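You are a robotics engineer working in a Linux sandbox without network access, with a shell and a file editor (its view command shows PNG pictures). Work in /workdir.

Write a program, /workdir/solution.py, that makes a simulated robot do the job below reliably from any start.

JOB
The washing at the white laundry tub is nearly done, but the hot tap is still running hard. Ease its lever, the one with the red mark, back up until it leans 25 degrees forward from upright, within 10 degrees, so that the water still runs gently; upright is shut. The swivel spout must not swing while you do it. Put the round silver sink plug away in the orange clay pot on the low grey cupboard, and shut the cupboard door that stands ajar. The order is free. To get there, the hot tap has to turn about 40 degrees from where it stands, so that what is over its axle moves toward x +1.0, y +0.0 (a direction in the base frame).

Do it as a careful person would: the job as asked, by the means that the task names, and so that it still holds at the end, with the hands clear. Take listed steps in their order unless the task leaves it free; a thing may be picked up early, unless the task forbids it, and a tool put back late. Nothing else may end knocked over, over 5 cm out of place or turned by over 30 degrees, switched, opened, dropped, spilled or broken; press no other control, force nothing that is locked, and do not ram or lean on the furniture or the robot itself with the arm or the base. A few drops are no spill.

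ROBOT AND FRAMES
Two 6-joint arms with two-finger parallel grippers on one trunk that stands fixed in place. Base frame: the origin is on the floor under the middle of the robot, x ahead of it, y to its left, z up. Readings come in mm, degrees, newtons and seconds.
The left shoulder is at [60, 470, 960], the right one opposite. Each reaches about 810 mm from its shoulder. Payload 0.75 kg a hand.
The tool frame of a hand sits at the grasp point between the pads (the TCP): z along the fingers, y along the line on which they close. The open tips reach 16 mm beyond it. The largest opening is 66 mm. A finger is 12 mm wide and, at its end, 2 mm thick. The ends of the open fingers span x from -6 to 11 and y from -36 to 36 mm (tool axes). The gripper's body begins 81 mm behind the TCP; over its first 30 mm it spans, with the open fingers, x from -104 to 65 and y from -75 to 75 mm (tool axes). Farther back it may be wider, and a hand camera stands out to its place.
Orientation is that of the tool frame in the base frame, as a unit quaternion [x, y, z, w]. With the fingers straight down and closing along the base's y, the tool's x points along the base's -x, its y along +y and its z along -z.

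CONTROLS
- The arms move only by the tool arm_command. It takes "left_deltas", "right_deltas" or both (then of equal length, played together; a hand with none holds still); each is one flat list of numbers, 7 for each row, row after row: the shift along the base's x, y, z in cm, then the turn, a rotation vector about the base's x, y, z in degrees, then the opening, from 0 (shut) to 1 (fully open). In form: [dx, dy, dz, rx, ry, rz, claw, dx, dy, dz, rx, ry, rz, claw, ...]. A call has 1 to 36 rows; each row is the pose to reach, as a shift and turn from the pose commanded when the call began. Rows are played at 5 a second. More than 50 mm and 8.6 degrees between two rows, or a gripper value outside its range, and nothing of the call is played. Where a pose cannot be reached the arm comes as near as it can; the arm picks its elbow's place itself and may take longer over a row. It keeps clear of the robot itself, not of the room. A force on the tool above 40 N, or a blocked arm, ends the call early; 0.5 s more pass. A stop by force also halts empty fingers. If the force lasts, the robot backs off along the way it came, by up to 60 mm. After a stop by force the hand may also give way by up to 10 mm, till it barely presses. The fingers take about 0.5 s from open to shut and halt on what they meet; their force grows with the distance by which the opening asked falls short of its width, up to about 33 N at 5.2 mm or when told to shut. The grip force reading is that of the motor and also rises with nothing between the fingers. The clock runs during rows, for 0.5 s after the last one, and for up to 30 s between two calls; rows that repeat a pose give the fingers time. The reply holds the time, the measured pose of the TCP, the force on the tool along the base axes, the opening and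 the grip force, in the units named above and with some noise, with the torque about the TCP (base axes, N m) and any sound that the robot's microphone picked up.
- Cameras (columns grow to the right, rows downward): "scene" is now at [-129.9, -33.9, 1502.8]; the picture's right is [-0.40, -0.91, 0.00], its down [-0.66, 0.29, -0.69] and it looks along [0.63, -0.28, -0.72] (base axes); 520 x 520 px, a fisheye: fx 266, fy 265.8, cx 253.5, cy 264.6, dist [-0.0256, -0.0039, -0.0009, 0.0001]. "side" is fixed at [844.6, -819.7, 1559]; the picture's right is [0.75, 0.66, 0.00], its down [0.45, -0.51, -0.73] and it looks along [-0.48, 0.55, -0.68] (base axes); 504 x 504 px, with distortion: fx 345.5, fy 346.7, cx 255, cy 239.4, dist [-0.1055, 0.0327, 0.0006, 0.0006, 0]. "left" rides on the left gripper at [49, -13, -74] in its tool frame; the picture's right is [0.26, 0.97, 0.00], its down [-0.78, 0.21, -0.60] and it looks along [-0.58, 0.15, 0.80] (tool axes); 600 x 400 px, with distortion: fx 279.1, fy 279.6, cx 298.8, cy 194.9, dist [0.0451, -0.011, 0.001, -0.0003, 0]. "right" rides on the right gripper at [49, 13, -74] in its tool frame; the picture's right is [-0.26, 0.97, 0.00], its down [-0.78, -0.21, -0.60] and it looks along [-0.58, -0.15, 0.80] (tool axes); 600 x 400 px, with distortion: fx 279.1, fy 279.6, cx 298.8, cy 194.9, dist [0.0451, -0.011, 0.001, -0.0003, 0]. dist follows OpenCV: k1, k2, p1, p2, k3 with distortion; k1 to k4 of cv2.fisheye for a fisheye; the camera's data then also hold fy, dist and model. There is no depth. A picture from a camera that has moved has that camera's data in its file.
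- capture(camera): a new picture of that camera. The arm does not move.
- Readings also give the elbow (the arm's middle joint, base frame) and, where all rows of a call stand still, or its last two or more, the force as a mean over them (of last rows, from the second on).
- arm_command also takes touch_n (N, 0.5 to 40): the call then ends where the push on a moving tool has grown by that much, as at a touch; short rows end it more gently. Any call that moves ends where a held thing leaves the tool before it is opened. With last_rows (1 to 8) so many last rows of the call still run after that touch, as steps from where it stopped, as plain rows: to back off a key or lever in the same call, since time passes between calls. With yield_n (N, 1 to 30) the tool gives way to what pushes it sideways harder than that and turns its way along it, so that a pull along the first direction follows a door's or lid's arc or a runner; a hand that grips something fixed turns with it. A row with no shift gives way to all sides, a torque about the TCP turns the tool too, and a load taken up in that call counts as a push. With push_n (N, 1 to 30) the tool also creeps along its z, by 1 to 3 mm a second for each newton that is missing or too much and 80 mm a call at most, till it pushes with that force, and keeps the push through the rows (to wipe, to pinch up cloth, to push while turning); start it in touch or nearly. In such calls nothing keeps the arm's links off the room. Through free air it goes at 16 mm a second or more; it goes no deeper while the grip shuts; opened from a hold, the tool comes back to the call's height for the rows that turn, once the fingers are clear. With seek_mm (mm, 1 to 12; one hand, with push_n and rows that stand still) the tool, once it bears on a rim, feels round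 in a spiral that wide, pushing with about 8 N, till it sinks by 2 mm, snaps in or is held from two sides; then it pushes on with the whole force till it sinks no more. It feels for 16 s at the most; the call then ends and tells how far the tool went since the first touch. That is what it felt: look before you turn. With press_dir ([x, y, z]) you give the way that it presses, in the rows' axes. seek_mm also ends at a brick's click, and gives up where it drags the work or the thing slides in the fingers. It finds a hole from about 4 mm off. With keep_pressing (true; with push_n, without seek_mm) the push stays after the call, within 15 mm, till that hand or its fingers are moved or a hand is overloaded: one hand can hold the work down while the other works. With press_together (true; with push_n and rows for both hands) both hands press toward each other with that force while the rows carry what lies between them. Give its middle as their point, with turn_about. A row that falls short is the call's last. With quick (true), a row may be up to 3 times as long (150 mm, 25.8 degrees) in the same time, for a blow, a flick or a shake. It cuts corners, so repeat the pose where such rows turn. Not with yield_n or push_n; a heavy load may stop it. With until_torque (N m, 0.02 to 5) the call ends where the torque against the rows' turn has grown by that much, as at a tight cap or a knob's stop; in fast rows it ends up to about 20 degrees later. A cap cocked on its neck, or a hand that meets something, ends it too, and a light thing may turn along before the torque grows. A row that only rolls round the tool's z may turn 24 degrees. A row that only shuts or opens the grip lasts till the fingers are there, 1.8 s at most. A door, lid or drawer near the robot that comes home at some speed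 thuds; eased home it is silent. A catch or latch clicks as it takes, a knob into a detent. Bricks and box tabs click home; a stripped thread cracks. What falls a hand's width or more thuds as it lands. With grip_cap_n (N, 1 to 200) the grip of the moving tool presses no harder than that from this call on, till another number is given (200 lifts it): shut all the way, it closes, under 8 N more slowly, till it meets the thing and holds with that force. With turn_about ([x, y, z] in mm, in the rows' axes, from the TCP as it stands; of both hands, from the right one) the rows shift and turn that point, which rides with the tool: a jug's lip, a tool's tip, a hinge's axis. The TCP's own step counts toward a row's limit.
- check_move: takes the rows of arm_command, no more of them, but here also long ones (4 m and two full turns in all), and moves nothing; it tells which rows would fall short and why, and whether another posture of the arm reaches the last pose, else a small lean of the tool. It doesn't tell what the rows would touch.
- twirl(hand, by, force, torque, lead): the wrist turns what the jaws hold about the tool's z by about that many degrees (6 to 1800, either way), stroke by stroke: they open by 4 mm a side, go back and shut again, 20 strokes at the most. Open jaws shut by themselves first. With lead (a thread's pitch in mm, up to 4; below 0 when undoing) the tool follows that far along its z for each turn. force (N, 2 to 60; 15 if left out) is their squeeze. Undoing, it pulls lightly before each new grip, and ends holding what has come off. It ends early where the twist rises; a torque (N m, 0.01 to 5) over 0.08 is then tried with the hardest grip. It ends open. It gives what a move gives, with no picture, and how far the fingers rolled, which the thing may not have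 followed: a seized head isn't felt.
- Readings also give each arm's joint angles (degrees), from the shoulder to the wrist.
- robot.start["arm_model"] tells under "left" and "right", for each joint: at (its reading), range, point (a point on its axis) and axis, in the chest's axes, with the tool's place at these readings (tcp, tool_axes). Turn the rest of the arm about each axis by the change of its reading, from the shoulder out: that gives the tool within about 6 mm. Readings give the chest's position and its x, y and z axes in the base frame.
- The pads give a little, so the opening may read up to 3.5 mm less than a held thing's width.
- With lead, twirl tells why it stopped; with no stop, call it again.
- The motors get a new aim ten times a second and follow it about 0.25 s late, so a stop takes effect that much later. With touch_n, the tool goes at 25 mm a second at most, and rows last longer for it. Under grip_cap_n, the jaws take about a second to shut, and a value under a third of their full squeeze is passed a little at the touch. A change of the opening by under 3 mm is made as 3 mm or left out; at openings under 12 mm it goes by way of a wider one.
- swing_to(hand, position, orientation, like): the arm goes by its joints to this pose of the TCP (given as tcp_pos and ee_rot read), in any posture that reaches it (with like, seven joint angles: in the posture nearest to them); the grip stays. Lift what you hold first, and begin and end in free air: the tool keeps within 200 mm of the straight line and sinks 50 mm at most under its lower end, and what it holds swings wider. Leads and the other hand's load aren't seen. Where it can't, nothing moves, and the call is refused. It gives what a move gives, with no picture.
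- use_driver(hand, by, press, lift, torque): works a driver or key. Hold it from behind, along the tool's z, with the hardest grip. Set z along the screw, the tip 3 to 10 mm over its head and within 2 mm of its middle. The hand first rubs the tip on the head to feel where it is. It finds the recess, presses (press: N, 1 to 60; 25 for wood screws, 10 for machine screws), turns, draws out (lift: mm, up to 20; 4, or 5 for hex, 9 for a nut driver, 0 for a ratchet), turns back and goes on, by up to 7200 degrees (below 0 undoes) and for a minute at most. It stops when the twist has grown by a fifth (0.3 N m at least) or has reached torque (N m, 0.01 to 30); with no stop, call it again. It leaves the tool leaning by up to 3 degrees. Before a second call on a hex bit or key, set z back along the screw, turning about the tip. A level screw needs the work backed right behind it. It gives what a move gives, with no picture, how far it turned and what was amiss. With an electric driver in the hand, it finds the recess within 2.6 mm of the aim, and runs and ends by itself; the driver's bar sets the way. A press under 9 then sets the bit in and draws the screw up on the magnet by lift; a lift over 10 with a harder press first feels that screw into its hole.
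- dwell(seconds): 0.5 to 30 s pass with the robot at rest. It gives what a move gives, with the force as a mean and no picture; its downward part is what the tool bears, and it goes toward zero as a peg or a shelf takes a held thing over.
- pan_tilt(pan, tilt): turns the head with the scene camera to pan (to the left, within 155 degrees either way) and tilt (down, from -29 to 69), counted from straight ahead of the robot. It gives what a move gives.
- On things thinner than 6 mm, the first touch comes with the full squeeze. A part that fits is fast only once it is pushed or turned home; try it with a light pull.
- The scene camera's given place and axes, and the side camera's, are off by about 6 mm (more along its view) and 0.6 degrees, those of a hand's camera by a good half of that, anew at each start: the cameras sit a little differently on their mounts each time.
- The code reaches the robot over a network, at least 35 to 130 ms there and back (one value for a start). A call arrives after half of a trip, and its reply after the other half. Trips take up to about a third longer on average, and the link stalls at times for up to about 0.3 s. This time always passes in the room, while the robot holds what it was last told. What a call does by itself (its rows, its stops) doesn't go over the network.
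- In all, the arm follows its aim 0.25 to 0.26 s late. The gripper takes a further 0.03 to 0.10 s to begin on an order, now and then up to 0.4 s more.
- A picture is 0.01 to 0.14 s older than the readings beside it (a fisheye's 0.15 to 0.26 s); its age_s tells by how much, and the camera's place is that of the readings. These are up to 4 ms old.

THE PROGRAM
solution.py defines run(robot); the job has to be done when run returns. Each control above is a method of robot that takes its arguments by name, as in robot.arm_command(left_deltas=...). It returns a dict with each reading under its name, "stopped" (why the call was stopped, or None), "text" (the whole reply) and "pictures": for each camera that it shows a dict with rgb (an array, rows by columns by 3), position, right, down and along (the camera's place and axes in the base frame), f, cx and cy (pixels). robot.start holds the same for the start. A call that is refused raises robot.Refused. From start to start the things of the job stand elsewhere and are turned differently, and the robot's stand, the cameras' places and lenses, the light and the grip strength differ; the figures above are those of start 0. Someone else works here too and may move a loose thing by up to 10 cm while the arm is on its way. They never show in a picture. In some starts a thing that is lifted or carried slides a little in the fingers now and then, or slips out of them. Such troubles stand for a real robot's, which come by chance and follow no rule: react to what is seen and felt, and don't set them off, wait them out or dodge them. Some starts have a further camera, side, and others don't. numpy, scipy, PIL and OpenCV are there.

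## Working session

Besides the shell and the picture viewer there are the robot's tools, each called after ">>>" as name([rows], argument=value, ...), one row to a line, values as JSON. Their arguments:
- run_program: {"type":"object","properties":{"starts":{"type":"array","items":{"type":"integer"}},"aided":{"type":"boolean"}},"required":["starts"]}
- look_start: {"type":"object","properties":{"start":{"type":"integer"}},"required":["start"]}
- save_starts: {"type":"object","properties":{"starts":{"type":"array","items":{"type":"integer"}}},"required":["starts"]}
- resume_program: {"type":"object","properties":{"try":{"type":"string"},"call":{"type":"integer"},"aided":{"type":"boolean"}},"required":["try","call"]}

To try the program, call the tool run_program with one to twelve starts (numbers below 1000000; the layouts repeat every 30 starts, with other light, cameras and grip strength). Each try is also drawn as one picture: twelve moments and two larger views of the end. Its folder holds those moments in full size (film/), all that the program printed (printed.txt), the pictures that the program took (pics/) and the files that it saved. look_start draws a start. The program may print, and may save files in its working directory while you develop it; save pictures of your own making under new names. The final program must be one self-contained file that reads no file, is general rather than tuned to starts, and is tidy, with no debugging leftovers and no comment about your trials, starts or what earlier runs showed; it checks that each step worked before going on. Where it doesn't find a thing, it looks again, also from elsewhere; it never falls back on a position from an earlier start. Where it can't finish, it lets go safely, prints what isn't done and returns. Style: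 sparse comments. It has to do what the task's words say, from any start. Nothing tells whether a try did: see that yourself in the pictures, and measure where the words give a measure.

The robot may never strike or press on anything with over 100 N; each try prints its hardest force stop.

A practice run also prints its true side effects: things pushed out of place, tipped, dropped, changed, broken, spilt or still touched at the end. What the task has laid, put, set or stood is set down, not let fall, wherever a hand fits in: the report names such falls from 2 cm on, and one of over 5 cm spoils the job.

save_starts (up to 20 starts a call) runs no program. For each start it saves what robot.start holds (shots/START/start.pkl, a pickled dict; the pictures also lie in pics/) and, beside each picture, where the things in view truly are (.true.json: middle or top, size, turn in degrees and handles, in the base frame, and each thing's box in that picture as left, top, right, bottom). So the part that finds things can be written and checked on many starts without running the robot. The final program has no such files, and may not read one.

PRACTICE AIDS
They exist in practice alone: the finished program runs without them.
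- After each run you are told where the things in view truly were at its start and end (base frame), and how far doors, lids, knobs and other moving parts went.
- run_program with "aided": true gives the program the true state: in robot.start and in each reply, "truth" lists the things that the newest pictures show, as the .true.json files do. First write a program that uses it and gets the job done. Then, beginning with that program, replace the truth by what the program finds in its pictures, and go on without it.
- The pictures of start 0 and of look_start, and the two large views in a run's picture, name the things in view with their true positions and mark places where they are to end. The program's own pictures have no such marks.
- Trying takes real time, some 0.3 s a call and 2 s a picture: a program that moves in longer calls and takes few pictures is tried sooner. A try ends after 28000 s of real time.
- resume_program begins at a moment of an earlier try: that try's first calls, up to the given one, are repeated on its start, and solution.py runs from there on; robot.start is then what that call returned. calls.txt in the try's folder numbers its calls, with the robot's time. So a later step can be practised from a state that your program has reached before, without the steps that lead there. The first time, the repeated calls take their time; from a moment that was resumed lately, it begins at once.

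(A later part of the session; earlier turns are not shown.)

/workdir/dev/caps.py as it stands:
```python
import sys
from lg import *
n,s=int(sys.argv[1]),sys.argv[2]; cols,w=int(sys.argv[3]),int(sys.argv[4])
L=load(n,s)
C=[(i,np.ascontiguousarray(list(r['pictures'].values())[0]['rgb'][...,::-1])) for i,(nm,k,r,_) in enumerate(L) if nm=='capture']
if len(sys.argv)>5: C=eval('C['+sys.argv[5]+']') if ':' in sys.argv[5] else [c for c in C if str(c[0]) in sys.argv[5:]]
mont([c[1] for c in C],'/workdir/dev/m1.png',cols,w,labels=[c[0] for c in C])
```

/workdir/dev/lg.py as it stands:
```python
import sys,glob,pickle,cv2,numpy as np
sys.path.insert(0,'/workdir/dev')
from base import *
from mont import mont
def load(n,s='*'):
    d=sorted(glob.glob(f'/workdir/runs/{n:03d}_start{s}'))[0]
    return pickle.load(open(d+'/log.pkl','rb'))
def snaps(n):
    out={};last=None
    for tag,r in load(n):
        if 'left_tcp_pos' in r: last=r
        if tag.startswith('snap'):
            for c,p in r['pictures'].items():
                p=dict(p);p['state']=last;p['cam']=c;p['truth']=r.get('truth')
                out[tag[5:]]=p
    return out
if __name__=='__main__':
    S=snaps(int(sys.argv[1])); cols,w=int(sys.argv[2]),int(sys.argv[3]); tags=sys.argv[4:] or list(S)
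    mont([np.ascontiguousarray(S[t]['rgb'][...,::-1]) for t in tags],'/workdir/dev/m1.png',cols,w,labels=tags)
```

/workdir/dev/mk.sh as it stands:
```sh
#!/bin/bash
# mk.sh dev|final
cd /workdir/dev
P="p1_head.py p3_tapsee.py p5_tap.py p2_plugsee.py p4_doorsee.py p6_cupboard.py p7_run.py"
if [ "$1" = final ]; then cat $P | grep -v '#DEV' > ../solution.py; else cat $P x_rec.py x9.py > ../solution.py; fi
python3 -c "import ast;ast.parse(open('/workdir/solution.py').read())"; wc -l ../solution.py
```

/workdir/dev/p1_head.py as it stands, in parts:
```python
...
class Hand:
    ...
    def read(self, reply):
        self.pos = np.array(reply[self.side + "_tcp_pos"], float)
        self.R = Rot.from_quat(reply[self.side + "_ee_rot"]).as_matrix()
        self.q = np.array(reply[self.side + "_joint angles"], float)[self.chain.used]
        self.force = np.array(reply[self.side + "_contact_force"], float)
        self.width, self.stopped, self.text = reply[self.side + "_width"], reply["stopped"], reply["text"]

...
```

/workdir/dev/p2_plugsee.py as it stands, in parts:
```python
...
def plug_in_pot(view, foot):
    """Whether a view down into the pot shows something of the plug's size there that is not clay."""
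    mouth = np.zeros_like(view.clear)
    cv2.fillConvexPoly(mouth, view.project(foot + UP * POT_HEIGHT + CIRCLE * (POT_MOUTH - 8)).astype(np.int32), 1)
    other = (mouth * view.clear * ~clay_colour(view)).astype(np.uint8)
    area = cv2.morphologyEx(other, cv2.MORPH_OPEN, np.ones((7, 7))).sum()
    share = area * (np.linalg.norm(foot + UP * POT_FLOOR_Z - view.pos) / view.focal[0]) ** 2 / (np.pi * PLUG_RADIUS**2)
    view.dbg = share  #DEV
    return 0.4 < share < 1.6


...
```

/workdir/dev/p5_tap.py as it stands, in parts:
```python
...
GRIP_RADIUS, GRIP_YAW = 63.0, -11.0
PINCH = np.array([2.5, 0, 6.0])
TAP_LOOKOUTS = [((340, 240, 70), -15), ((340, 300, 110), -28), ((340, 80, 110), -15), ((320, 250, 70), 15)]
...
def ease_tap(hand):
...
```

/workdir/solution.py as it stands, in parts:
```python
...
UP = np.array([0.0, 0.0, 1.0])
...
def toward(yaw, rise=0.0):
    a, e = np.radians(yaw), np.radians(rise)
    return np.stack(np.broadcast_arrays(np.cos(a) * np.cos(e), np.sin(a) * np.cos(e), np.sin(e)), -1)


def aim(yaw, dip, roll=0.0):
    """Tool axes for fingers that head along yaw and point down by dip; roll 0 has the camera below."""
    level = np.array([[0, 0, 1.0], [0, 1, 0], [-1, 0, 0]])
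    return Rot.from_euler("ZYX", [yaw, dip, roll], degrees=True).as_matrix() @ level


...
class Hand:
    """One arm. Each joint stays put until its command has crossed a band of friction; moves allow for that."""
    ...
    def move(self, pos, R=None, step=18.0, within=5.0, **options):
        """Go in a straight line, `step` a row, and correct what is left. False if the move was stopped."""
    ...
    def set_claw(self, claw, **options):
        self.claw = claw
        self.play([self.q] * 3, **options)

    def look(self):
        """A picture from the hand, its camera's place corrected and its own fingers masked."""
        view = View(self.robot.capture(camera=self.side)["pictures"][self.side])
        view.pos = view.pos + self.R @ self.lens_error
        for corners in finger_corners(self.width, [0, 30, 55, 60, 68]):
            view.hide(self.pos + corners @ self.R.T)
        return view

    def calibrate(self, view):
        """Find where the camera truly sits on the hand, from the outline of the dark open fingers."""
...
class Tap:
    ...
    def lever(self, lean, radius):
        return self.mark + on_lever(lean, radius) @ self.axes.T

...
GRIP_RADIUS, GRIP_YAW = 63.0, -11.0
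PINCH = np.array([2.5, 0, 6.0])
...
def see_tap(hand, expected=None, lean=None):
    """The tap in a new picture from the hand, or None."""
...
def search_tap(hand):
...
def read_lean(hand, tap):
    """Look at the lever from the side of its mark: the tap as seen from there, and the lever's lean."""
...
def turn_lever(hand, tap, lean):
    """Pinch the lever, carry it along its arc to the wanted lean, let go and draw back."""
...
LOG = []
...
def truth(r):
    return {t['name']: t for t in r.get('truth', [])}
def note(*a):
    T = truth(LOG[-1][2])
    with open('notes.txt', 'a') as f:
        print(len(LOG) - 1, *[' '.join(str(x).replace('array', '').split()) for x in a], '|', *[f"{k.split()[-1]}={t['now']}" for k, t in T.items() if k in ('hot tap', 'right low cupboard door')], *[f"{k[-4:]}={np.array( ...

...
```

```bash
cd /workdir/runs; for d in 016_*; do echo $d $(cat $d/printed.txt | tail -3) $(grep -c gripped $d/notes.txt) $(grep -cE ' grip [0-9]' $d/notes.txt) $(grep -c 'near strip' $d/notes.txt) $(grep -c ' check ' $d/notes.txt); done; for s in 34 39 40 41; do echo == $s; sed -n '/gripped/,$p' 016_start$s/notes.txt | grep -v approach | sed -E 's/tap=[0-9.]+ door=[-0-9.]+ //; s/(carry \[[^]]*\] \[[^]]*\] [0-9.]+) \[[^]]*\] \[[^]]*\]/\1/' | cut -c1-200; done
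```

```text
016_start1 1 1 1 1
016_start3 1 1 1 1
016_start30 1 1 1 1
016_start32 1 1 1 1
016_start34 2 1 1 3
016_start36 1 1 1 1
016_start37 1 1 1 1
016_start38 1 1 1 1
016_start39 1 2 1 1
016_start40 1 2 1 1
016_start41 1 2 1 1
016_start5 1 1 1 1
== 34
59 gripped 18.8 | plug=[547. 199. 814.]  pot=[570.  27. 858.]
60 carry [540.3 189.5 937.6] [ -1.2 0.9 -82.2] 0.0 stopped in row 5 (left hand): the held thing left the tool; the commanded pose is now the measured one | plug=[547. 200. 813.]  pot=[570.  27. 858.]
65 check [564.9 12.3 804.6] 0.0 False | plug=[547. 200. 813.]  pot=[570.  27. 858.]
67 check [565.4 8.7 804.6] 0.0 False | plug=[547. 200. 813.]  pot=[570.  27. 858.]
69 survey the plug None None | plug=[547. 200. 813.]  pot=[570.  27. 858.]
71 survey the plug [565.8 15.1 804.2] [523. 175.1 804.2] | plug=[547. 200. 813.]  pot=[570.  27. 858.]
71 grip choice (33.4, 12, 52) | plug=[547. 200. 813.]  pot=[570.  27. 858.]
83 gripped 18.8 | plug=[547. 198. 815.]/1  pot=[570.  27. 858.]
84 carry [540.6 190. 937.9] [-1.6 1.7 -3.1] 18.8 None | plug=[544. 197. 944.]/1  pot=[570.  27. 858.]
85 carry [573.1 5.3 937.9] [-0.6 0.7 -2.2] 18.8 None | plug=[579.  12. 944.]/4  pot=[570.  27. 858.]
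86 pot [564.4 14.8 804.9] (2, 129, 0.98) | plug=[579.  12. 944.]/4  pot=[570.  27. 858.]
87 carry [564.4 14.8 937.9] [ 0.8 -0.6 -2.1] 18.8 None | plug=[571.  21. 944.]  pot=[570.  27. 858.]
88 pot [566.1 15.4 804.9] (3, 201, 0.98) | plug=[571.  21. 944.]  pot=[570.  27. 858.]
90 carry [566.1 15.4 907.9] [-0.8 0.8 0.4] 18.8 None | plug=[571.  23. 917.]  pot=[570.  27. 858.]
91 pot [564.9 16.8 804.9] (4, 213, 0.99) | plug=[571.  23. 917.]  pot=[570.  27. 858.]
93 carry [564.9 16.8 882.9] [-0.6 -0.3 1.5] 18.8 None | plug=[570.  23. 893.]  pot=[570.  27. 858.]
94 pot [564.4 17.9 804.9] (3, 147, 0.99) | plug=[570.  24. 893.]  pot=[570.  27. 858.]
99 check [566. 12.4 804.9] 0.7259541408226049 True | plug=[569.  27. 821.]  pot=[570.  27. 858.]
== 39
86 gripped 19.5 | plug=[577. 145. 814.]  pot=[638.  60. 858.]
88 carry [572.2 142.1 933.3] [ 0.1 0.5 -0.2] 19.5 None | plug=[574. 148. 948.]/1  pot=[638.  60. 858.]
89 carry [638.2 52.8 933.3] [-0.7 0.3 0.5] 19.5 None | plug=[642.  59. 949.]/10  pot=[638.  60. 858.]
90 pot [635.9 52.7 800.3] (2, 187, 0.8) | plug=[642.  59. 949.]/10  pot=[638.  60. 858.]
94 carry [635.9 52.7 903.3] [-0.2 0.1 -1.9] 19.5 None | plug=[640.  59. 917.]/10  pot=[638.  60. 858.]
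95 pot [635.6 52.2 800.3] (2, 196, 0.99) | plug=[640.  59. 917.]/10  pot=[638.  60. 858.]
97 carry [635.6 52.2 886.3] [-0.3 0.2 -1.6] 19.5 None | plug=[640.  59. 900.]/10  pot=[638.  60. 858.]
98 pot [635.2 52. 800.3] (1, 142, 0.99) | plug=[640.  59. 900.]/10  pot=[638.  60. 858.]
104 check [636.5 51.3 800.3] 0.7539740829749192 True | plug=[638.  59. 821.]  pot=[638.  60. 858.]
== 40
86 gripped 19.5 | plug=[574. 146. 813.]  pot=[592.  60. 858.]
88 carry [565.3 160.7 927.4] [2.3 0.6 1.4] 19.5 None | plug=[570. 169. 952.]/2  pot=[592.  60. 858.]
89 carry [580.9 50.8 927.4] [-0.5 -0.2 0.9] 19.5 None | plug=[578.  53. 952.]/8  pot=[592.  60. 858.]
90 pot [589.4 63.8 794.4] (-7, 149, 0.93) | plug=[578.  53. 952.]/8  pot=[592.  60. 858.]
91 carry [589.4 63.8 927.4] [ 1.8 -1. 0.9] 19.5 None | plug=[589.  65. 952.]/8  pot=[592.  60. 858.]
92 pot [590.1 63.6 794.4] (-4, 194, 0.9) | plug=[589.  65. 952.]/8  pot=[592.  60. 858.]
93 carry [590.1 63.6 897.4] [-1.8 -0.2 1.4] 19.5 None | plug=[587.  66. 922.]/8  pot=[592.  60. 858.]
94 pot [588.9 61.4 794.4] (-4, 197, 0.99) | plug=[587.  66. 922.]/8  pot=[592.  60. 858.]
95 carry [588.9 61.4 870.4] [-0.7 0. -1.8] 19.5 None | plug=[587.  64. 892.]/8  pot=[592.  60. 858.]
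96 pot [589. 60.2 794.4] (-5, 140, 0.99) | plug=[587.  64. 892.]/8  pot=[592.  60. 858.]
102 check [590.1 65.5 794.4] 0.4114643000631618 True | plug=[591.  62. 833.]/22  pot=[592.  61. 858.]
== 41
79 gripped 19.4 | plug=[592. 167. 814.]  pot=[570.  74. 858.]
81 carry [597.9 183.1 934.2] [ 0.7 -0.3 3. ] 19.4 None | plug=[598. 181. 947.]  pot=[570.  74. 858.]
82 carry [573.7 74.8 934.2] [-0.2 -0.6 0.8] 19.4 None | plug=[573.  75. 947.]/14  pot=[570.  74. 858.]
83 pot [569.3 73.3 801.2] (-1, 208, 0.93) | plug=[573.  75. 948.]/14  pot=[570.  74. 858.]
84 carry [569.3 73.3 904.2] [ 0.5 -2.7 0.9] 19.4 None | plug=[569.  72. 917.]/14  pot=[570.  74. 858.]
85 pot [569.3 74.1 801.2] (0, 185, 0.99) | plug=[569.  72. 917.]/14  pot=[570.  74. 858.]
88 carry [569.3 74.1 873.2] [-0. 1.6 -2.3] 19.4 None | plug=[568.  77. 883.]/14  pot=[570.  74. 858.]
89 pot [569.6 74.6 801.2] (0, 127, 0.99) | plug=[568.  77. 883.]/14  pot=[570.  74. 858.]
94 check [569.2 73.2 801.2] 0.7198007793097779 True | plug=[569.  74. 821.]  pot=[570.  74. 858.]
```

```bash
cd /workdir/runs; for s in 39 40 41; do echo == $s; grep -E 'see_tap|grip [0-9]|turn ' 016_start$s/notes.txt | sed -E 's/ door=.*//' | cut -c1-160; done; cd ../dev; python3 caps.py 16 40 3 450 94 96 102; cp m1.png m2.png; python3 caps.py 16 34 3 450 65 69 71;  python3 - <<'E'
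import cv2,numpy as np
a=cv2.imread('m2.png');b=cv2.imread('m1.png');cv2.imwrite('m1.png',np.vstack([a,b]))
E
```

```text
== 39
4 see_tap [(0.43, '[ 847.9 -408.1 947.4]', '[-6.7 1.3 -0.2]', '[70. 0.3]')] | tap=65.0
6 see_tap [(0.4, '[ 826.1 -421.6 921.7]', '[-8.4 1.1 -0.6]', '[63. 0.5]')] | tap=65.0
8 see_tap [(0.8, '[ 831.7 -396.7 926.3]', '[-8.2 -5.2 3. ]', '[63.5 0.5]')] | tap=65.0
10 see_tap [(0.78, '[ 830.4 -398.2 926. ]', '[-7.2 -2.5 1.1]', '[62.5 0.5]')] | tap=65.0
12 grip 12.7 [ 767. -392.6 952.1] [ 11.2 58.2 67.9 21.4 -57. -25.5] [-7.3 -0.2 5.9] | tap=65.1
14 turn 59.2 [ 2.7 1.1 -1.7] 10.2 [-14. -2.2 -7.5] [ 11.3 57.7 67. 23.6 -54.4 -26.9]  | tap=65.0
15 turn 50.7 [ 4.8 -1.4 -3.8] 9.3 [-14.6 -0.2 -9.2] [ 11. 57.3 65.4 24.4 -50.9 -27.9]  | tap=59.7
16 turn 38.6 [ 4. -4.1 -4.8] 9.3 [-12.5 -0.9 -8.1] [ 11. 56.2 63.3 28.2 -45.2 -31.8]  | tap=47.4
17 turn 27.0 [ 4.2 -9.5 -7.7] 9.3 [-8.4 -2.1 -8.2] [ 10.9 53.8 60.3 40.3 -33.6 -43.4]  | tap=36.2
18 turn 24.0 [ 4.2 -11.4 -8.7] 9.3 [-3.5 -0.9 -8.9] [ 10.8 53.5 58.9 46.1 -30.3 -48.5]  | tap=33.3
22 see_tap [(0.5, '[ 829.4 -419.7 925.2]', '[-7.6 2.2 -0.7]', '[34. 0.7]')] | tap=33.1
24 see_tap [(0.78, '[ 832.4 -404.8 924.4]', '[-8.2 0.1 0.3]', '[35.5 0.5]')] | tap=33.1
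26 see_tap [(0.68, '[ 832.1 -408.9 925.5]', '[-6. 0. -1.1]', '[28. 0.6]')] | tap=33.1
28 grip 9.9 [ 791. -395.6 977.3] [ 11.2 58.5 59.6 27.7 -47.8 -31.8] [-17.2 -0.8 4.8] | tap=33.9
30 turn 28.8 [ 3.3 -2.3 -6.6] 9.6 [-11.3 -1.8 -7.1] [ 11.7 53.2 57.2 58.5 -30. -59.4]  | tap=30.4
31 turn 24.2 [ 2.9 -2.3 -7. ] 9.6 [-29. -3. 3.1] [ 11.2 53.6 56.1 57.5 -28.4 -59.1]  | tap=26.4
35 see_tap [(0.5, '[ 830.6 -419.6 923.5]', '[-7.8 1.5 -0.6]', '[27. 0.7]')] | tap=26.3
== 40
4 see_tap [(0.48, '[ 837. -403.8 892.1]', '[ 0.5 1.6 -0.2]', '[64. 0.3]')] | tap=65.0
6 see_tap [(0.51, '[ 841.9 -411. 899.7]', '[-0.1 -0.8 -1.4]', '[61.5 0.6]')] | tap=65.0
8 see_tap [(0.84, '[ 836.8 -418.1 901.5]', '[-1.5 -2.3 0.8]', '[60.5 0.5]')] | tap=65.0
11 see_tap [(0.83, '[ 837.9 -417.6 903.4]', '[-1.1 -0.9 -0.4]', '[60. 0.5]')] | tap=65.0
13 grip 12.9 [ 775.7 -415.7 935.4] [ 9.8 60.4 65.1 24.9 -54.6 -21.8] [-19.1 -2.3 6.7] | tap=65.1
15 turn 53.5 [ 1.2 -0.1 1.3] 12.9 [-18.4 -1.2 -6. ] [ 9.8 59.7 63.8 26.6 -51.4 -24. ]  | tap=56.9
16 turn 44.0 [1. 0.2 1.4] 12.9 [-16.3 -0.3 -7. ] [ 9.8 58.2 62.7 29.2 -46.4 -26.2]  | tap=47.0
17 turn 32.7 [1. 0.8 1.6] 12.9 [-14.2 -0.4 -5.9] [ 9.7 56.1 60.5 35.7 -37.1 -32.7]  | tap=34.9
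18 turn 24.7 [0.9 2.5 2.3] 12.9 [-14.2 -1.1 -4.9] [ 9.9 54.7 56.6 51.1 -27.8 -47.6]  | tap=26.6
22 see_tap [(0.59, '[ 841.1 -410.1 899.9]', '[-0.4 3.1 -1.3]', '[31. 0.7]')] | tap=26.4
24 see_tap [(0.88, '[ 839.5 -416.4 901.7]', '[-0.8 2.8 -2.6]', '[26. 0.6]')] | tap=26.4
26 see_tap [(0.81, '[ 838.6 -414.6 903.8]', '[ 0.4 1.1 -1.4]', '[21.5 0.6]')] | tap=26.4
28 grip 13.3 [ 800.9 -414.6 958.1] [ 10.1 61.6 55.4 31.8 -45.4 -28.8] [-3.2 -0.7 2.9] | tap=26.5
30 turn 24.0 [-0.8 1.9 -0.2] 13.3 [-9.8 0.9 -4.9] [ 10.2 55. 54.9 58.1 -26.4 -54.2]  | tap=20.6
34 see_tap [(0.6, '[ 841.1 -410.4 900.2]', '[ 0.7 3.2 -1.6]', '[23.5 0.7]')] | tap=20.5
== 41
4 see_tap [(0.44, '[ 826.5 -373.7 935.3]', '[ 0.5 -1. -1.5]', '[69. 0.2]')] | tap=65.0
6 see_tap [(0.48, '[ 827.9 -368.3 920.6]', '[-1.1 -1.9 -4.2]', '[64. 0.5]')] | tap=65.0
8 see_tap [(0.8, '[ 829.2 -351.2 929.1]', '[-0.1 -6.2 1.1]', '[63.5 0.6]')] | tap=65.0
10 see_tap [(0.79, '[ 827.6 -350.2 924.4]', '[ 0.8 -3.6 0.7]', '[62.5 0.5]')] | tap=65.0
12 grip 13.0 [ 764.2 -347.2 949.2] [ 16.9 60.7 63. 31.1 -57.6 -25.4] [-3.6 2. 3.7] | tap=65.0
14 turn 59.2 [ 4.4 2.5 -1.4] 10.6 [-12.4 -2.9 -7.1] [ 16.9 60.3 61.8 33.2 -54.7 -27.3]  | tap=64.8
15 turn 52.4 [ 7.3 1.1 -4.1] 9.4 [-11.3 -0.2 -10.3] [ 16.6 59.9 60.4 34.6 -51.6 -29.1]  | tap=62.4
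16 turn 38.9 [ 5.8 0.2 -5.3] 9.4 [-12.7 -1.7 -7.8] [ 16.3 59.1 58.2 37.1 -47.1 -32. ]  | tap=49.1
17 turn 26.0 [ 5.5 -3.1 -8.3] 9.2 [ 0.8 1.5 -8.6] [ 15.8 56.4 55.7 49.3 -35.7 -43.5]  | tap=37.3
21 see_tap [(0.51, '[ 825.6 -367.9 920.7]', '[-0.8 -2.3 -3.5]', '[37.5 0.7]')] | tap=37.3
23 see_tap [(0.83, '[ 830.5 -352.6 927.2]', '[-0.7 -3.9 -0.8]', '[38. 0.5]')] | tap=37.3
25 see_tap [(0.81, '[ 830.2 -353.7 922.9]', '[ 0.8 -3.3 -0.7]', '[33. 0.6]')] | tap=37.3
27 grip 10.4 [ 784.3 -348.5 972.1] [ 16.5 62. 54.8 34.9 -51.9 -31. ] [-19.5 -2.2 5.8] | tap=37.7
29 turn 28.9 [ 3.1 1.6 -1.7] 10.3 [-10.6 -1. -7. ] [ 16.6 57.7 54.6 48.4 -39.8 -43.1]  | tap=30.2
30 turn 26.2 [ 4.1 -0.8 -3.8] 10.3 [-9.2 -0.8 -8.3] [ 16.1 55.5 54.1 59.3 -32.6 -52.9]  | tap=28.5
34 see_tap [(0.54, '[ 823.5 -366.4 921.2]', '[ 0.4 -1.6 -2.3]', '[26.5 0.6]')] | tap=28.5
```

View /workdir/dev/m1.png

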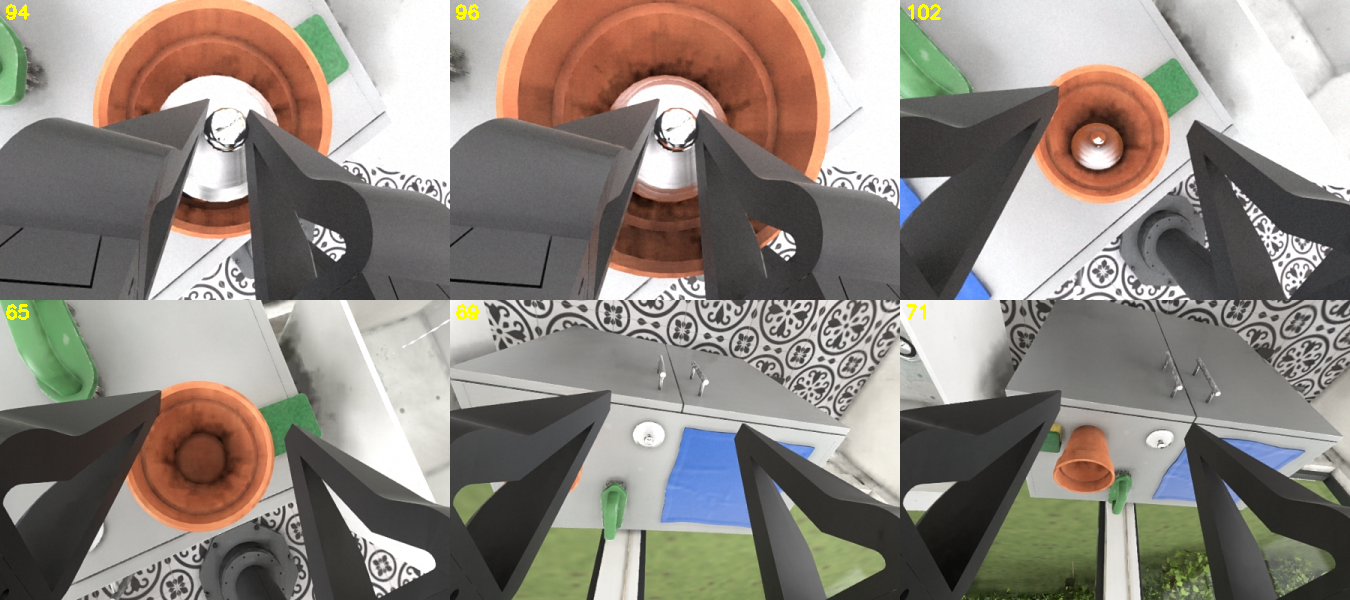

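```bash
cd /workdir/dev; cat > t8.py <<'E'
import glob,re,pickle,numpy as np
np.set_printoptions(precision=1,suppress=True,linewidth=200)
for d in sorted(glob.glob('../runs/01[456]_*')):
    N=open(d+'/notes.txt').read().splitlines()
    L=pickle.load(open(d+'/log.pkl','rb'))
    g=[l for l in N if re.match(r'\d+ grip \d',l)][0]; i=int(g.split()[0])
    T=[l for l in N if re.match(r'\d+ turn',l)][:4]
    p=[l for l in N if re.match(r'\d+ gripped',l)][0]; j=int(p.split()[0])
    lag=[round(float(re.search(r'tap=([\d.]+)',l)[1])-float(l.split()[2]),1) for l in T]
    ks=[int(l.split()[0]) for l in T]
    print(d[-11:],L[i][2]['right_grasp_force'],L[j][2]['left_grasp_force'],[L[k][2]['right_width'] for k in [i]+ks],lag,[L[k][2]['right_contact_force'][2] for k in ks[:2]], np.array(L[ks[1]][2]['right_torque']))
E
python3 t8.py
```

```text
/014_start0 22.1 32.9 [13.0, 13.0, 13.0, 13.0, 13.0] [-1.9, -2.5, -2.4, -2.2] [-7.9, -9.4] [ 0.2 -0.1 -0.1]
014_start12 22.3 33.2 [13.2, 13.2, 13.0, 13.0, 13.0] [0.3, 0.3, 1.0, 1.6] [-7.4, -7.6] [-0.  -0.2  0. ]
/014_start2 23.0 32.9 [13.1, 13.1, 12.9, 12.9, 12.9] [1.2, 0.3, -0.4, -1.1] [-6.7, -5.0] [-0.1 -0.2 -0. ]
/014_start4 21.6 32.9 [13.4, 13.4, 13.1, 13.1, 12.8] [-3.2, -3.7, -3.7, -4.0] [-5.9, -8.4] [-0.1 -0.4  0.1]
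/014_start6 23.7 32.8 [12.9, 12.9, 12.9, 12.9, 13.2] [1.3, 0.5, -0.4, -1.4] [-6.8, -7.2] [-0.1 -0.3 -0.1]
/014_start9 24.8 24.4 [13.0, 13.0, 13.0, 13.0, 13.0] [2.9, 1.7, 1.6, 1.9] [-8.0, -7.8] [-0.1 -0.2 -0.1]
015_start10 21.9 22.0 [12.9, 12.9, 12.9, 12.9, 12.9] [1.5, 0.9, 0.1, -0.2] [-6.4, -5.5] [-0.1 -0.3 -0.2]
015_start11 24.2 24.2 [13.1, 13.1, 12.8, 12.8, 12.8] [1.8, 1.3, 1.1, 1.1] [-5.4, -6.0] [-0.1 -0.2 -0.1]
015_start13 24.2 33.6 [12.9, 12.9, 12.9, 12.9, 12.9] [0.4, -0.5, -1.1, -1.3] [-6.3, -7.4] [-0.1 -0.3 -0.2]
015_start14 26.3 26.9 [13.2, 13.2, 13.0, 12.8, 12.8] [0.5, -0.2, -0.5, -1.1] [-6.4, -6.3] [-0.  -0.2  0.1]
015_start15 25.8 30.6 [13.6, 13.3, 12.9, 12.9, 12.9] [0.7, 0.5, -0.3, -1.1] [-6.0, -5.9] [ 0.3 -0.3 -0.1]
015_start16 23.6 33.1 [13.0, 12.8, 12.6, 12.4, 10.4] [0.5, -0.4, -0.3, 2.3] [-7.8, -7.1] [-0.2 -0.2 -0.1]
015_start17 22.1 22.2 [12.2, 10.4, 9.9, 9.9, 9.9] [5.5, 5.7, 5.7, 6.5] [-6.7, -8.0] [-0.1 -0.2 -0.1]
015_start18 21.4 32.9 [13.3, 13.0, 12.8, 12.8, 12.8] [-0.1, -1.1, -1.8, -2.3] [-7.3, -7.0] [-0.1 -0.2 -0. ]
015_start19 21.6 33.0 [13.6, 13.6, 13.0, 12.8, 12.8] [-1.9, -1.7, -1.9, -2.3] [-6.9, -7.7] [-0.  -0.3  0.1]
/015_start7 23.9 33.5 [12.8, 12.8, 12.8, 12.8, 12.8] [1.6, 0.7, -0.3, -0.7] [-6.7, -5.8] [-0.1 -0.3 -0.1]
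/015_start8 24.3 33.5 [13.0, 13.0, 13.0, 13.0, 13.0] [0.3, -0.7, -1.2, -1.4] [-6.5, -6.1] [-0.2 -0.2 -0.1]
/016_start1 25.9 26.6 [13.2, 13.2, 13.0, 13.0, 13.0] [-0.1, -0.8, -1.5, -2.3] [-4.9, -6.1] [-0.1 -0.2  0.1]
/016_start3 21.6 33.0 [13.4, 13.2, 12.9, 12.9, 13.0] [-1.0, -1.1, -2.0, -2.8] [-8.0, -7.2] [-0.  -0.4 -0.1]
016_start30 26.9 26.6 [12.9, 12.9, 12.9, 12.9, 12.9] [3.2, 2.8, 3.5, 4.1] [-5.5, -6.8] [-0.1 -0.2 -0.1]
016_start32 21.9 32.6 [13.3, 13.3, 13.0, 12.9, 12.9] [-0.2, -0.5, -1.2, -2.1] [-7.0, -6.5] [ 0.  -0.3  0. ]
016_start34 21.2 33.5 [13.6, 13.8, 13.3, 12.9, 12.9] [-0.9, -0.6, -0.2, -0.3] [-7.0, -7.4] [-0.1 -0.4  0.1]
016_start36 23.7 33.2 [13.0, 13.0, 13.0, 13.0, 13.0] [1.1, 1.0, -0.3, -0.6] [-6.6, -5.8] [-0.1 -0.3 -0. ]
016_start37 24.2 32.7 [12.8, 12.8, 12.6, 12.6, 12.6] [2.4, 1.2, 0.5, -0.1] [-5.3, -5.7] [-0.1 -0.3 -0.2]
016_start38 24.0 23.9 [13.4, 13.4, 13.0, 12.9, 12.9] [0.1, -0.1, 0.0, 0.0] [-5.5, -8.2] [ 0.  -0.2  0.1]
016_start39 24.1 24.2 [12.7, 10.2, 9.3, 9.3, 9.3] [5.8, 9.0, 8.8, 9.2] [-7.5, -9.2] [-0.1 -0.2 -0. ]
016_start40 21.8 30.9 [12.9, 12.9, 12.9, 12.9, 12.9] [3.4, 3.0, 2.2, 1.9] [-6.0, -7.0] [-0.1 -0.3 -0.1]
016_start41 23.2 32.6 [13.0, 10.6, 9.4, 9.4, 9.2] [5.6, 10.0, 10.2, 11.3] [-7.1, -10.3] [-0.  -0.1 -0.1]
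/016_start5 21.6 31.4 [13.2, 13.0, 12.8, 12.8, 12.8] [1.5, 0.8, -0.6, -1.6] [-8.1, -7.0] [-0.1 -0.2  0. ]
```

```bash
cd /workdir/dev; python3 - <<'E'
s=open('p5_tap.py').read()
s=s.replace("PINCH = np.array([2.5, 0, 6.0])","PINCH = np.array([0.0, 0, 7.5])")
open('p5_tap.py','w').write(s)
s=open('p2_plugsee.py').read()
s=s.replace("return 0.4 < share < 1.6","return 0.12 < share < 1.6")
s=s.replace('''"""Whether a view down into the pot shows something of the plug's size there that is not clay."""''','''"""Whether a view down into the pot shows the plug: the part of it that does not mirror the clay."""''')
open('p2_plugsee.py','w').write(s)
E
./mk.sh dev; cat >> ../solution.py <<'E'

def job(robot):
    right = Hand(robot, "right"); right.calibrate(right.look()); ease_tap(right)
E
```

```text
1003 ../solution.py
```

>>> run_program(starts=[17,39,41,4,19,30], aided=true)

```text
start 17: the program ran to its end; ended at 29 s after 20 calls; force stops 0; side effects: none; picture: runs/017_start17/film.png
truly, at the start (base frame, mm): hot tap middle [815.0, -416.0, 919.0], turned to 65.0 degrees (shut 0.0, open 85.0); plug middle [561.0, 206.0, 813.0], turned -141.0 degrees; clay pot middle [533.0, 60.0, 858.0], turned -180.0 degrees; right low cupboard door middle [391.0, 46.0, 441.0], turned to 25.0 degrees (shut 0.0, open 108.0); tap spout middle [756.0, -480.0, 1130.0], turned to 0.0 degrees (shut 0.0, open 60.0); sponge middle [533.0, -50.0, 816.0]
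truly, at the end (base frame, mm): hot tap middle [825.0, -416.0, 929.0], turned to 26.9 degrees (shut 0.0, open 85.0); plug middle [561.0, 206.0, 813.0], turned -141.0 degrees; clay pot middle [533.0, 60.0, 858.0], turned -180.0 degrees; right low cupboard door middle [391.0, 46.0, 441.0], turned to 25.0 degrees (shut 0.0, open 108.0); tap spout middle [756.0, -480.0, 1130.0], turned to 0.0 degrees (shut 0.0, open 60.0); cold tap middle [834.0, -544.0, 931.0], turned to 0.0 degrees (shut 0.0, open 85.0); sponge middle [533.0, -50.0, 816.0]
truly, parts that move: hot tap turns from 0 (shut) to 85 (open) degrees: 65 at the start, 26.9 to 65 on the way, 26.9 at the end; right low cupboard door turns from 0 (shut) to 108 (open) degrees: 25 at the start, 25 to 25 on the way, 25 at the end; tap spout turns from 0 (shut) to 60 (open) degrees: 0 at the start, 0 to 0 on the way, 0 at the end; cold tap turns from 0 (shut) to 85 (open) degrees: 0 at the start, 0 to 0 on the way, 0 at the end

start 39: the program ran to its end; ended at 77 s after 58 calls; force stops 0; side effects: none; picture: runs/017_start39/film.png
truly, at the start (base frame, mm): hot tap middle [815.0, -416.0, 919.0], turned to 65.0 degrees (shut 0.0, open 85.0); plug middle [538.0, 201.0, 813.0], turned -110.0 degrees; clay pot middle [638.0, 60.0, 858.0], turned -180.0 degrees; right low cupboard door middle [391.0, 46.0, 441.0], turned to 25.0 degrees (shut 0.0, open 108.0); tap spout middle [756.0, -480.0, 1130.0], turned to 0.0 degrees (shut 0.0, open 60.0)
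truly, at the end (base frame, mm): hot tap middle [824.0, -416.0, 928.0], turned to 30.0 degrees (shut 0.0, open 85.0); plug middle [538.0, 201.0, 813.0], turned -110.0 degrees; clay pot middle [638.0, 60.0, 858.0], turned -180.0 degrees; right low cupboard door middle [391.0, 46.0, 441.0], turned to 25.0 degrees (shut 0.0, open 108.0); tap spout middle [756.0, -480.0, 1130.0], turned to 0.0 degrees (shut 0.0, open 60.0); cold tap middle [834.0, -544.0, 931.0], turned to 0.0 degrees (shut 0.0, open 85.0); sponge middle [638.0, -50.0, 816.0]
truly, parts that move: hot tap turns from 0 (shut) to 85 (open) degrees: 65 at the start, 29.1 to 65.1 on the way, 30 at the end; right low cupboard door turns from 0 (shut) to 108 (open) degrees: 25 at the start, 25 to 25 on the way, 25 at the end; tap spout turns from 0 (shut) to 60 (open) degrees: 0 at the start, 0 to 0 on the way, 0 at the end; cold tap turns from 0 (shut) to 85 (open) degrees: 0 at the start, 0 to 0 on the way, 0 at the end

start 41: the program ran to its end; ended at 30 s after 20 calls; force stops 0; side effects: none; picture: runs/017_start41/film.png
truly, at the start (base frame, mm): hot tap middle [815.0, -367.0, 919.0], turned to 65.0 degrees (shut 0.0, open 85.0); plug middle [520.0, 193.0, 813.0], turned 167.0 degrees; clay pot middle [570.0, 74.0, 858.0], turned 180.0 degrees; right low cupboard door middle [391.0, 96.0, 441.0], turned to 25.0 degrees (shut 0.0, open 108.0); tap spout middle [756.0, -430.0, 1130.0], turned to 0.0 degrees (shut 0.0, open 60.0); sponge middle [570.0, -36.0, 816.0]
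truly, at the end (base frame, mm): hot tap middle [824.0, -367.0, 928.0], turned to 27.6 degrees (shut 0.0, open 85.0); plug middle [520.0, 193.0, 813.0], turned 167.0 degrees; clay pot middle [570.0, 74.0, 858.0], turned 180.0 degrees; right low cupboard door middle [391.0, 96.0, 441.0], turned to 25.0 degrees (shut 0.0, open 108.0); tap spout middle [756.0, -430.0, 1130.0], turned to 0.0 degrees (shut 0.0, open 60.0); cold tap middle [834.0, -494.0, 931.0], turned to 0.0 degrees (shut 0.0, open 85.0); sponge middle [570.0, -36.0, 816.0]
truly, parts that move: hot tap turns from 0 (shut) to 85 (open) degrees: 65 at the start, 27.6 to 65.1 on the way, 27.6 at the end; right low cupboard door turns from 0 (shut) to 108 (open) degrees: 25 at the start, 25 to 25 on the way, 25 at the end; tap spout turns from 0 (shut) to 60 (open) degrees: 0 at the start, 0 to 0 on the way, 0 at the end; cold tap turns from 0 (shut) to 85 (open) degrees: 0 at the start, 0 to 0 on the way, 0 at the end

start 4: the program ran to its end; ended at 31 s after 20 calls; force stops 0; side effects: none; picture: runs/017_start4/film.png
truly, at the start (base frame, mm): hot tap middle [815.0, -417.0, 919.0], turned to 65.0 degrees (shut 0.0, open 85.0); plug middle [547.0, 200.0, 813.0], turned -25.0 degrees; clay pot middle [570.0, 27.0, 858.0], turned 180.0 degrees; right low cupboard door middle [391.0, 46.0, 441.0], turned to 25.0 degrees (shut 0.0, open 108.0); tap spout middle [756.0, -480.0, 1130.0], turned to 0.0 degrees (shut 0.0, open 60.0); sponge middle [570.0, -83.0, 816.0]
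truly, at the end (base frame, mm): hot tap middle [825.0, -417.0, 929.0], turned to 26.2 degrees (shut 0.0, open 85.0); plug middle [547.0, 200.0, 813.0], turned -25.0 degrees; clay pot middle [570.0, 27.0, 858.0], turned 180.0 degrees; right low cupboard door middle [391.0, 46.0, 441.0], turned to 25.0 degrees (shut 0.0, open 108.0); tap spout middle [756.0, -480.0, 1130.0], turned to -0.0 degrees (shut 0.0, open 60.0); cold tap middle [834.0, -544.0, 931.0], turned to 0.0 degrees (shut 0.0, open 85.0); sponge middle [570.0, -83.0, 816.0]
truly, parts that move: hot tap turns from 0 (shut) to 85 (open) degrees: 65 at the start, 26.2 to 65 on the way, 26.2 at the end; right low cupboard door turns from 0 (shut) to 108 (open) degrees: 25 at the start, 25 to 25 on the way, 25 at the end; tap spout turns from 0 (shut) to 60 (open) degrees: 0 at the start, 0 to 0 on the way, -0 at the end; cold tap turns from 0 (shut) to 85 (open) degrees: 0 at the start, 0 to 0 on the way, 0 at the end

start 19: the program ran to its end; ended at 30 s after 20 calls; force stops 0; side effects: none; picture: runs/017_start19/film.png
truly, at the start (base frame, mm): hot tap middle [815.0, -366.0, 919.0], turned to 65.0 degrees (shut 0.0, open 85.0); plug middle [571.0, 270.0, 813.0], turned 97.0 degrees; clay pot middle [547.0, 110.0, 858.0], turned -180.0 degrees; right low cupboard door middle [391.0, 96.0, 441.0], turned to 25.0 degrees (shut 0.0, open 108.0); tap spout middle [756.0, -430.0, 1130.0], turned to 0.0 degrees (shut 0.0, open 60.0)
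truly, at the end (base frame, mm): hot tap middle [825.0, -366.0, 929.0], turned to 24.7 degrees (shut 0.0, open 85.0); plug middle [571.0, 270.0, 813.0], turned 97.0 degrees; clay pot middle [547.0, 110.0, 858.0], turned -180.0 degrees; right low cupboard door middle [391.0, 96.0, 441.0], turned to 25.0 degrees (shut 0.0, open 108.0); tap spout middle [756.0, -430.0, 1130.0], turned to 0.0 degrees (shut 0.0, open 60.0); cold tap middle [834.0, -494.0, 931.0], turned to 0.0 degrees (shut 0.0, open 85.0); sponge middle [547.0, 0.0, 816.0]
truly, parts that move: hot tap turns from 0 (shut) to 85 (open) degrees: 65 at the start, 24.7 to 65 on the way, 24.7 at the end; right low cupboard door turns from 0 (shut) to 108 (open) degrees: 25 at the start, 25 to 25 on the way, 25 at the end; tap spout turns from 0 (shut) to 60 (open) degrees: 0 at the start, 0 to 0 on the way, 0 at the end; cold tap turns from 0 (shut) to 85 (open) degrees: 0 at the start, 0 to 0 on the way, 0 at the end

start 30: the program ran to its end; ended at 29 s after 20 calls; force stops 0; side effects: none; picture: runs/017_start30/film.png
truly, at the start (base frame, mm): hot tap middle [815.0, -416.0, 919.0], turned to 65.0 degrees (shut 0.0, open 85.0); plug middle [646.0, 213.0, 813.0], turned -54.0 degrees; clay pot middle [614.0, 60.0, 858.0], turned -180.0 degrees; right low cupboard door middle [391.0, 46.0, 441.0], turned to 25.0 degrees (shut 0.0, open 108.0); tap spout middle [756.0, -480.0, 1130.0], turned to 0.0 degrees (shut 0.0, open 60.0)
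truly, at the end (base frame, mm): hot tap middle [825.0, -416.0, 929.0], turned to 27.0 degrees (shut 0.0, open 85.0); plug middle [646.0, 213.0, 813.0], turned -54.0 degrees; clay pot middle [614.0, 60.0, 858.0], turned -180.0 degrees; right low cupboard door middle [391.0, 46.0, 441.0], turned to 25.0 degrees (shut 0.0, open 108.0); tap spout middle [756.0, -480.0, 1130.0], turned to 0.0 degrees (shut 0.0, open 60.0); sponge middle [614.0, -50.0, 816.0]; cold tap middle [834.0, -544.0, 931.0], turned to 0.0 degrees (shut 0.0, open 85.0)
truly, parts that move: hot tap turns from 0 (shut) to 85 (open) degrees: 65 at the start, 27 to 65 on the way, 27 at the end; right low cupboard door turns from 0 (shut) to 108 (open) degrees: 25 at the start, 25 to 25 on the way, 25 at the end; tap spout turns from 0 (shut) to 60 (open) degrees: 0 at the start, 0 to 0 on the way, 0 at the end; cold tap turns from 0 (shut) to 85 (open) degrees: 0 at the start, 0 to 0 on the way, 0 at the end
```

```bash
cd /workdir/runs; cat > ../dev/taps.sh <<'E'
for d in /workdir/runs/$1_*; do echo ${d##*/} $(grep -E '^[0-9]+ (grip [0-9]|turn)' $d/notes.txt | sed -E 's/.* turn ([0-9.]+) \[[^]]*\] ([0-9.]+) .*tap=([0-9.]+).*/\1:\3:w\2/; s/.* grip ([0-9.]+) .*tap=([0-9.]+).*/G\1@\2/' | tr '\n' ' ') '|' $(grep see_tap $d/notes.txt | tail -1 | sed -E "s/.*'\[ *([0-9.]+) +[0-9.]+ *\]'\)\].*tap=([0-9.]+).*/\1 vs \2/"); done
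E
bash ../dev/taps.sh 017
```

```text
017_start17 G12.8@65.0 57.1:59.7:w13.0 46.7:48.7:w12.8 34.4:36.2:w12.8 24.3:27.0:w12.8 | 27. vs 26.9
017_start19 G13.6@65.0 58.9:58.4:w13.6 47.1:46.5:w13.3 36.1:35.2:w12.8 25.8:24.7:w12.8 | 27. vs 24.7
017_start30 G12.9@65.0 52.8:55.6:w12.9 41.5:43.6:w12.9 29.8:32.5:w12.9 24.1:27.1:w13.2 | 28.5 vs 27.0
017_start39 G13.0@65.1 58.7:64.5:w12.7 46.7:56.5:w9.6 35.0:45.4:w9.6 24.6:35.5:w9.6 G9.3@35.9 28.0:30.8:w9.3 26.2:29.1:w9.3 G9.9@30.2 27.7:30.2:w9.6 26.8:29.8:w9.6 G10.2@30.6 26.7:30.0:w10.2 | 28. vs 30.0
017_start4 G13.4@65.0 54.1:57.6:w13.4 43.0:46.2:w13.1 32.1:34.9:w12.8 23.9:26.3:w12.8 | 27. vs 26.2
017_start41 G13.5@65.1 58.8:61.1:w13.7 49.3:52.3:w13.1 36.8:40.0:w13.0 23.7:27.7:w13.0 | 28.5 vs 27.6
```

```bash
cd /workdir/dev; ./mk.sh dev; cat >> ../solution.py <<'E'

def job(robot):
    hand = Hand(robot, "right"); hand.calibrate(hand.look()); note('lens', hand.lens_error)
    tap, lean = read_lean(hand, search_tap(hand))
    tap = turn_lever(hand, tap, lean)
    tap, lean = read_lean(hand, tap)
    def true_lean():
        hand.look(); return truth(LOG[-1][2])['hot tap']['now']
    lean = true_lean()
    back = -toward(GRIP_YAW)
    for gap in (110, 40):
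        R = tap.axes @ aim(GRIP_YAW, 7)
        hand.move(tap.lever(lean, GRIP_RADIUS) + gap * back - 5 * UP - R @ PINCH, R)
        tap = see_tap(hand, tap.mark, lean) or tap
    R = tap.axes @ aim(GRIP_YAW, -14)
    for z in (16, 13, 10, 7, 4, 1, -3, -7, -12):
        P = np.array([1.0, 0, z])
        hand.move(tap.lever(lean, GRIP_RADIUS) - R @ P, R, step=8, within=1.5)
        at = hand.R.T @ (tap.lever(lean, GRIP_RADIUS) - hand.pos)
        hand.set_claw(0.0, grip_cap_n=25)
        w = hand.width; new = true_lean()
        note('probe', z, at, w, round(new - lean, 1)); lean = new
        hand.set_claw(0.5)
    hand.set_claw(1.0)
    hand.move(hand.pos + 90 * back, within=12)
E
```

```text
1003 ../solution.py
```

>>> run_program(starts=[39,13,4], aided=true)

```text
start 39: the program ran to its end; ended at 80 s after 73 calls; force stops 0; side effects: none; picture: runs/018_start39/film.png
truly, at the start (base frame, mm): hot tap middle [815.0, -416.0, 919.0], turned to 65.0 degrees (shut 0.0, open 85.0); plug middle [538.0, 201.0, 813.0], turned -110.0 degrees; clay pot middle [638.0, 60.0, 858.0], turned -180.0 degrees; right low cupboard door middle [391.0, 46.0, 441.0], turned to 25.0 degrees (shut 0.0, open 108.0); tap spout middle [756.0, -480.0, 1130.0], turned to 0.0 degrees (shut 0.0, open 60.0)
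truly, at the end (base frame, mm): hot tap middle [821.0, -416.0, 926.0], turned to 40.6 degrees (shut 0.0, open 85.0); plug middle [538.0, 201.0, 813.0], turned -110.0 degrees; clay pot middle [638.0, 60.0, 858.0], turned -180.0 degrees; right low cupboard door middle [391.0, 46.0, 441.0], turned to 25.0 degrees (shut 0.0, open 108.0); tap spout middle [756.0, -480.0, 1130.0], turned to 0.0 degrees (shut 0.0, open 60.0); cold tap middle [834.0, -544.0, 931.0], turned to 0.0 degrees (shut 0.0, open 85.0); sponge middle [638.0, -50.0, 816.0]
truly, parts that move: hot tap turns from 0 (shut) to 85 (open) degrees: 65 at the start, 38.6 to 65.1 on the way, 40.6 at the end; right low cupboard door turns from 0 (shut) to 108 (open) degrees: 25 at the start, 25 to 25 on the way, 25 at the end; tap spout turns from 0 (shut) to 60 (open) degrees: 0 at the start, 0 to 0 on the way, 0 at the end; cold tap turns from 0 (shut) to 85 (open) degrees: 0 at the start, 0 to 0 on the way, 0 at the end

start 13: the program ran to its end; ended at 95 s after 74 calls; force stops 0; side effects: none; picture: runs/018_start13/film.png
truly, at the start (base frame, mm): hot tap middle [815.0, -416.0, 919.0], turned to 65.0 degrees (shut 0.0, open 85.0); plug middle [525.0, 200.0, 813.0], turned 47.0 degrees; clay pot middle [531.0, 60.0, 858.0], turned -180.0 degrees; right low cupboard door middle [391.0, 46.0, 441.0], turned to 25.0 degrees (shut 0.0, open 108.0); tap spout middle [756.0, -480.0, 1130.0], turned to 0.0 degrees (shut 0.0, open 60.0); sponge middle [531.0, -50.0, 816.0]
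truly, at the end (base frame, mm): hot tap middle [825.0, -416.0, 929.0], turned to 25.6 degrees (shut 0.0, open 85.0); plug middle [525.0, 200.0, 813.0], turned 47.0 degrees; clay pot middle [531.0, 60.0, 858.0], turned -180.0 degrees; right low cupboard door middle [391.0, 46.0, 441.0], turned to 25.0 degrees (shut 0.0, open 108.0); tap spout middle [756.0, -480.0, 1130.0], turned to 0.0 degrees (shut 0.0, open 60.0); cold tap middle [834.0, -544.0, 931.0], turned to 0.0 degrees (shut 0.0, open 85.0); sponge middle [531.0, -50.0, 816.0]
truly, parts that move: hot tap turns from 0 (shut) to 85 (open) degrees: 65 at the start, 23.7 to 65 on the way, 25.6 at the end; right low cupboard door turns from 0 (shut) to 108 (open) degrees: 25 at the start, 25 to 25 on the way, 25 at the end; tap spout turns from 0 (shut) to 60 (open) degrees: 0 at the start, 0 to 0 on the way, 0 at the end; cold tap turns from 0 (shut) to 85 (open) degrees: 0 at the start, 0 to 0 on the way, 0 at the end

start 4: the program ran to its end; ended at 94 s after 73 calls; force stops 0; side effects: none; picture: runs/018_start4/film.png
truly, at the start (base frame, mm): hot tap middle [815.0, -417.0, 919.0], turned to 65.0 degrees (shut 0.0, open 85.0); plug middle [547.0, 200.0, 813.0], turned -25.0 degrees; clay pot middle [570.0, 27.0, 858.0], turned 180.0 degrees; right low cupboard door middle [391.0, 46.0, 441.0], turned to 25.0 degrees (shut 0.0, open 108.0); tap spout middle [756.0, -480.0, 1130.0], turned to 0.0 degrees (shut 0.0, open 60.0); sponge middle [570.0, -83.0, 816.0]
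truly, at the end (base frame, mm): hot tap middle [826.0, -417.0, 929.0], turned to 23.9 degrees (shut 0.0, open 85.0); plug middle [547.0, 200.0, 813.0], turned -25.0 degrees; clay pot middle [570.0, 27.0, 858.0], turned 180.0 degrees; right low cupboard door middle [391.0, 46.0, 441.0], turned to 25.0 degrees (shut 0.0, open 108.0); tap spout middle [756.0, -480.0, 1130.0], turned to -0.0 degrees (shut 0.0, open 60.0); cold tap middle [834.0, -544.0, 931.0], turned to 0.0 degrees (shut 0.0, open 85.0); sponge middle [570.0, -83.0, 816.0]
truly, parts that move: hot tap turns from 0 (shut) to 85 (open) degrees: 65 at the start, 20.9 to 65 on the way, 23.9 at the end; right low cupboard door turns from 0 (shut) to 108 (open) degrees: 25 at the start, 25 to 25 on the way, 25 at the end; tap spout turns from 0 (shut) to 60 (open) degrees: 0 at the start, 0 to 0 on the way, -0 at the end; cold tap turns from 0 (shut) to 85 (open) degrees: 0 at the start, 0 to 0 on the way, 0 at the end
```

```bash
cd /workdir/runs; for d in 018_*; do echo $d; grep -E 'probe|lens' $d/notes.txt | sed 's/door=.*//'; done
```

```text
018_start13
1 lens [ 5.9 1.5 -4.7] | tap=65.0 
29 probe 16 [ 0.9 -0.3 15.2] 13.4 0.3 | tap=24.0 
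36 probe 13 [ 0.9 0.7 12.6] 13.3 0.2 | tap=24.2 
41 probe 10 [ 0.7 -0.8 9.7] 13.3 0.1 | tap=24.3 
49 probe 7 [-0.4 1.6 7. ] 12.9 0.3 | tap=24.6 
55 probe 4 [1.4 0.1 3.8] 10.8 0.2 | tap=24.8 
59 probe 1 [1.2 0.4 1.5] 10.4 0.1 | tap=24.9 
63 probe -3 [ 1.3 1. -2.9] 9.4 0.3 | tap=25.2 
67 probe -7 [ 1.2 1.3 -6.8] 8.5 0.2 | tap=25.4 
71 probe -12 [ 1.1 0. -11.4] 7.8 0.2 | tap=25.6 
018_start39
1 lens [ 0.1 -2.3 -2.8] | tap=65.0 
28 probe 16 [ 0.4 -0.4 15.1] 13.0 0.2 | tap=38.8 
33 probe 13 [ 0.8 0.1 12.7] 13.0 0.1 | tap=38.9 
38 probe 10 [ 0.9 0.1 10.1] 13.0 0.2 | tap=39.1 
43 probe 7 [0.3 0.6 7.7] 13.0 0.1 | tap=39.2 
48 probe 4 [2.1 0.5 3.3] 10.2 0.3 | tap=39.5 
53 probe 1 [ 0. -0.3 0.6] 9.9 0.4 | tap=39.9 
58 probe -3 [ 1.2 -0.7 -3.4] 9.3 0.2 | tap=40.1 
65 probe -7 [ 2.1 -0.8 -7.4] 8.1 0.3 | tap=40.4 
70 probe -12 [ 0.8 -1.1 -12.4] 7.4 0.2 | tap=40.6 
018_start4
1 lens [-3.4 -0. 1.2] | tap=65.0 
29 probe 16 [ 0.1 -1.1 16.3] 13.4 0.1 | tap=21.0 
35 probe 13 [ 1.5 -0.6 12.2] 13.4 0.2 | tap=21.2 
40 probe 10 [ 1.3 -0.1 9.8] 12.5 0.2 | tap=21.4 
44 probe 7 [0.8 0.9 7.2] 10.9 0.3 | tap=21.7 
49 probe 4 [1.5 0.7 3.5] 10.2 0.3 | tap=22.0 
55 probe 1 [ 2.2 -0.2 0.4] 9.3 0.3 | tap=22.3 
60 probe -3 [ 1.4 0.2 -3.4] 8.6 0.4 | tap=22.7 
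64 probe -7 [ 1.4 1.1 -7.4] 7.7 0.7 | tap=23.4 
70 probe -12 [ 0.3 -0.7 -11.4] 7.0 0.5 | tap=23.9 
```

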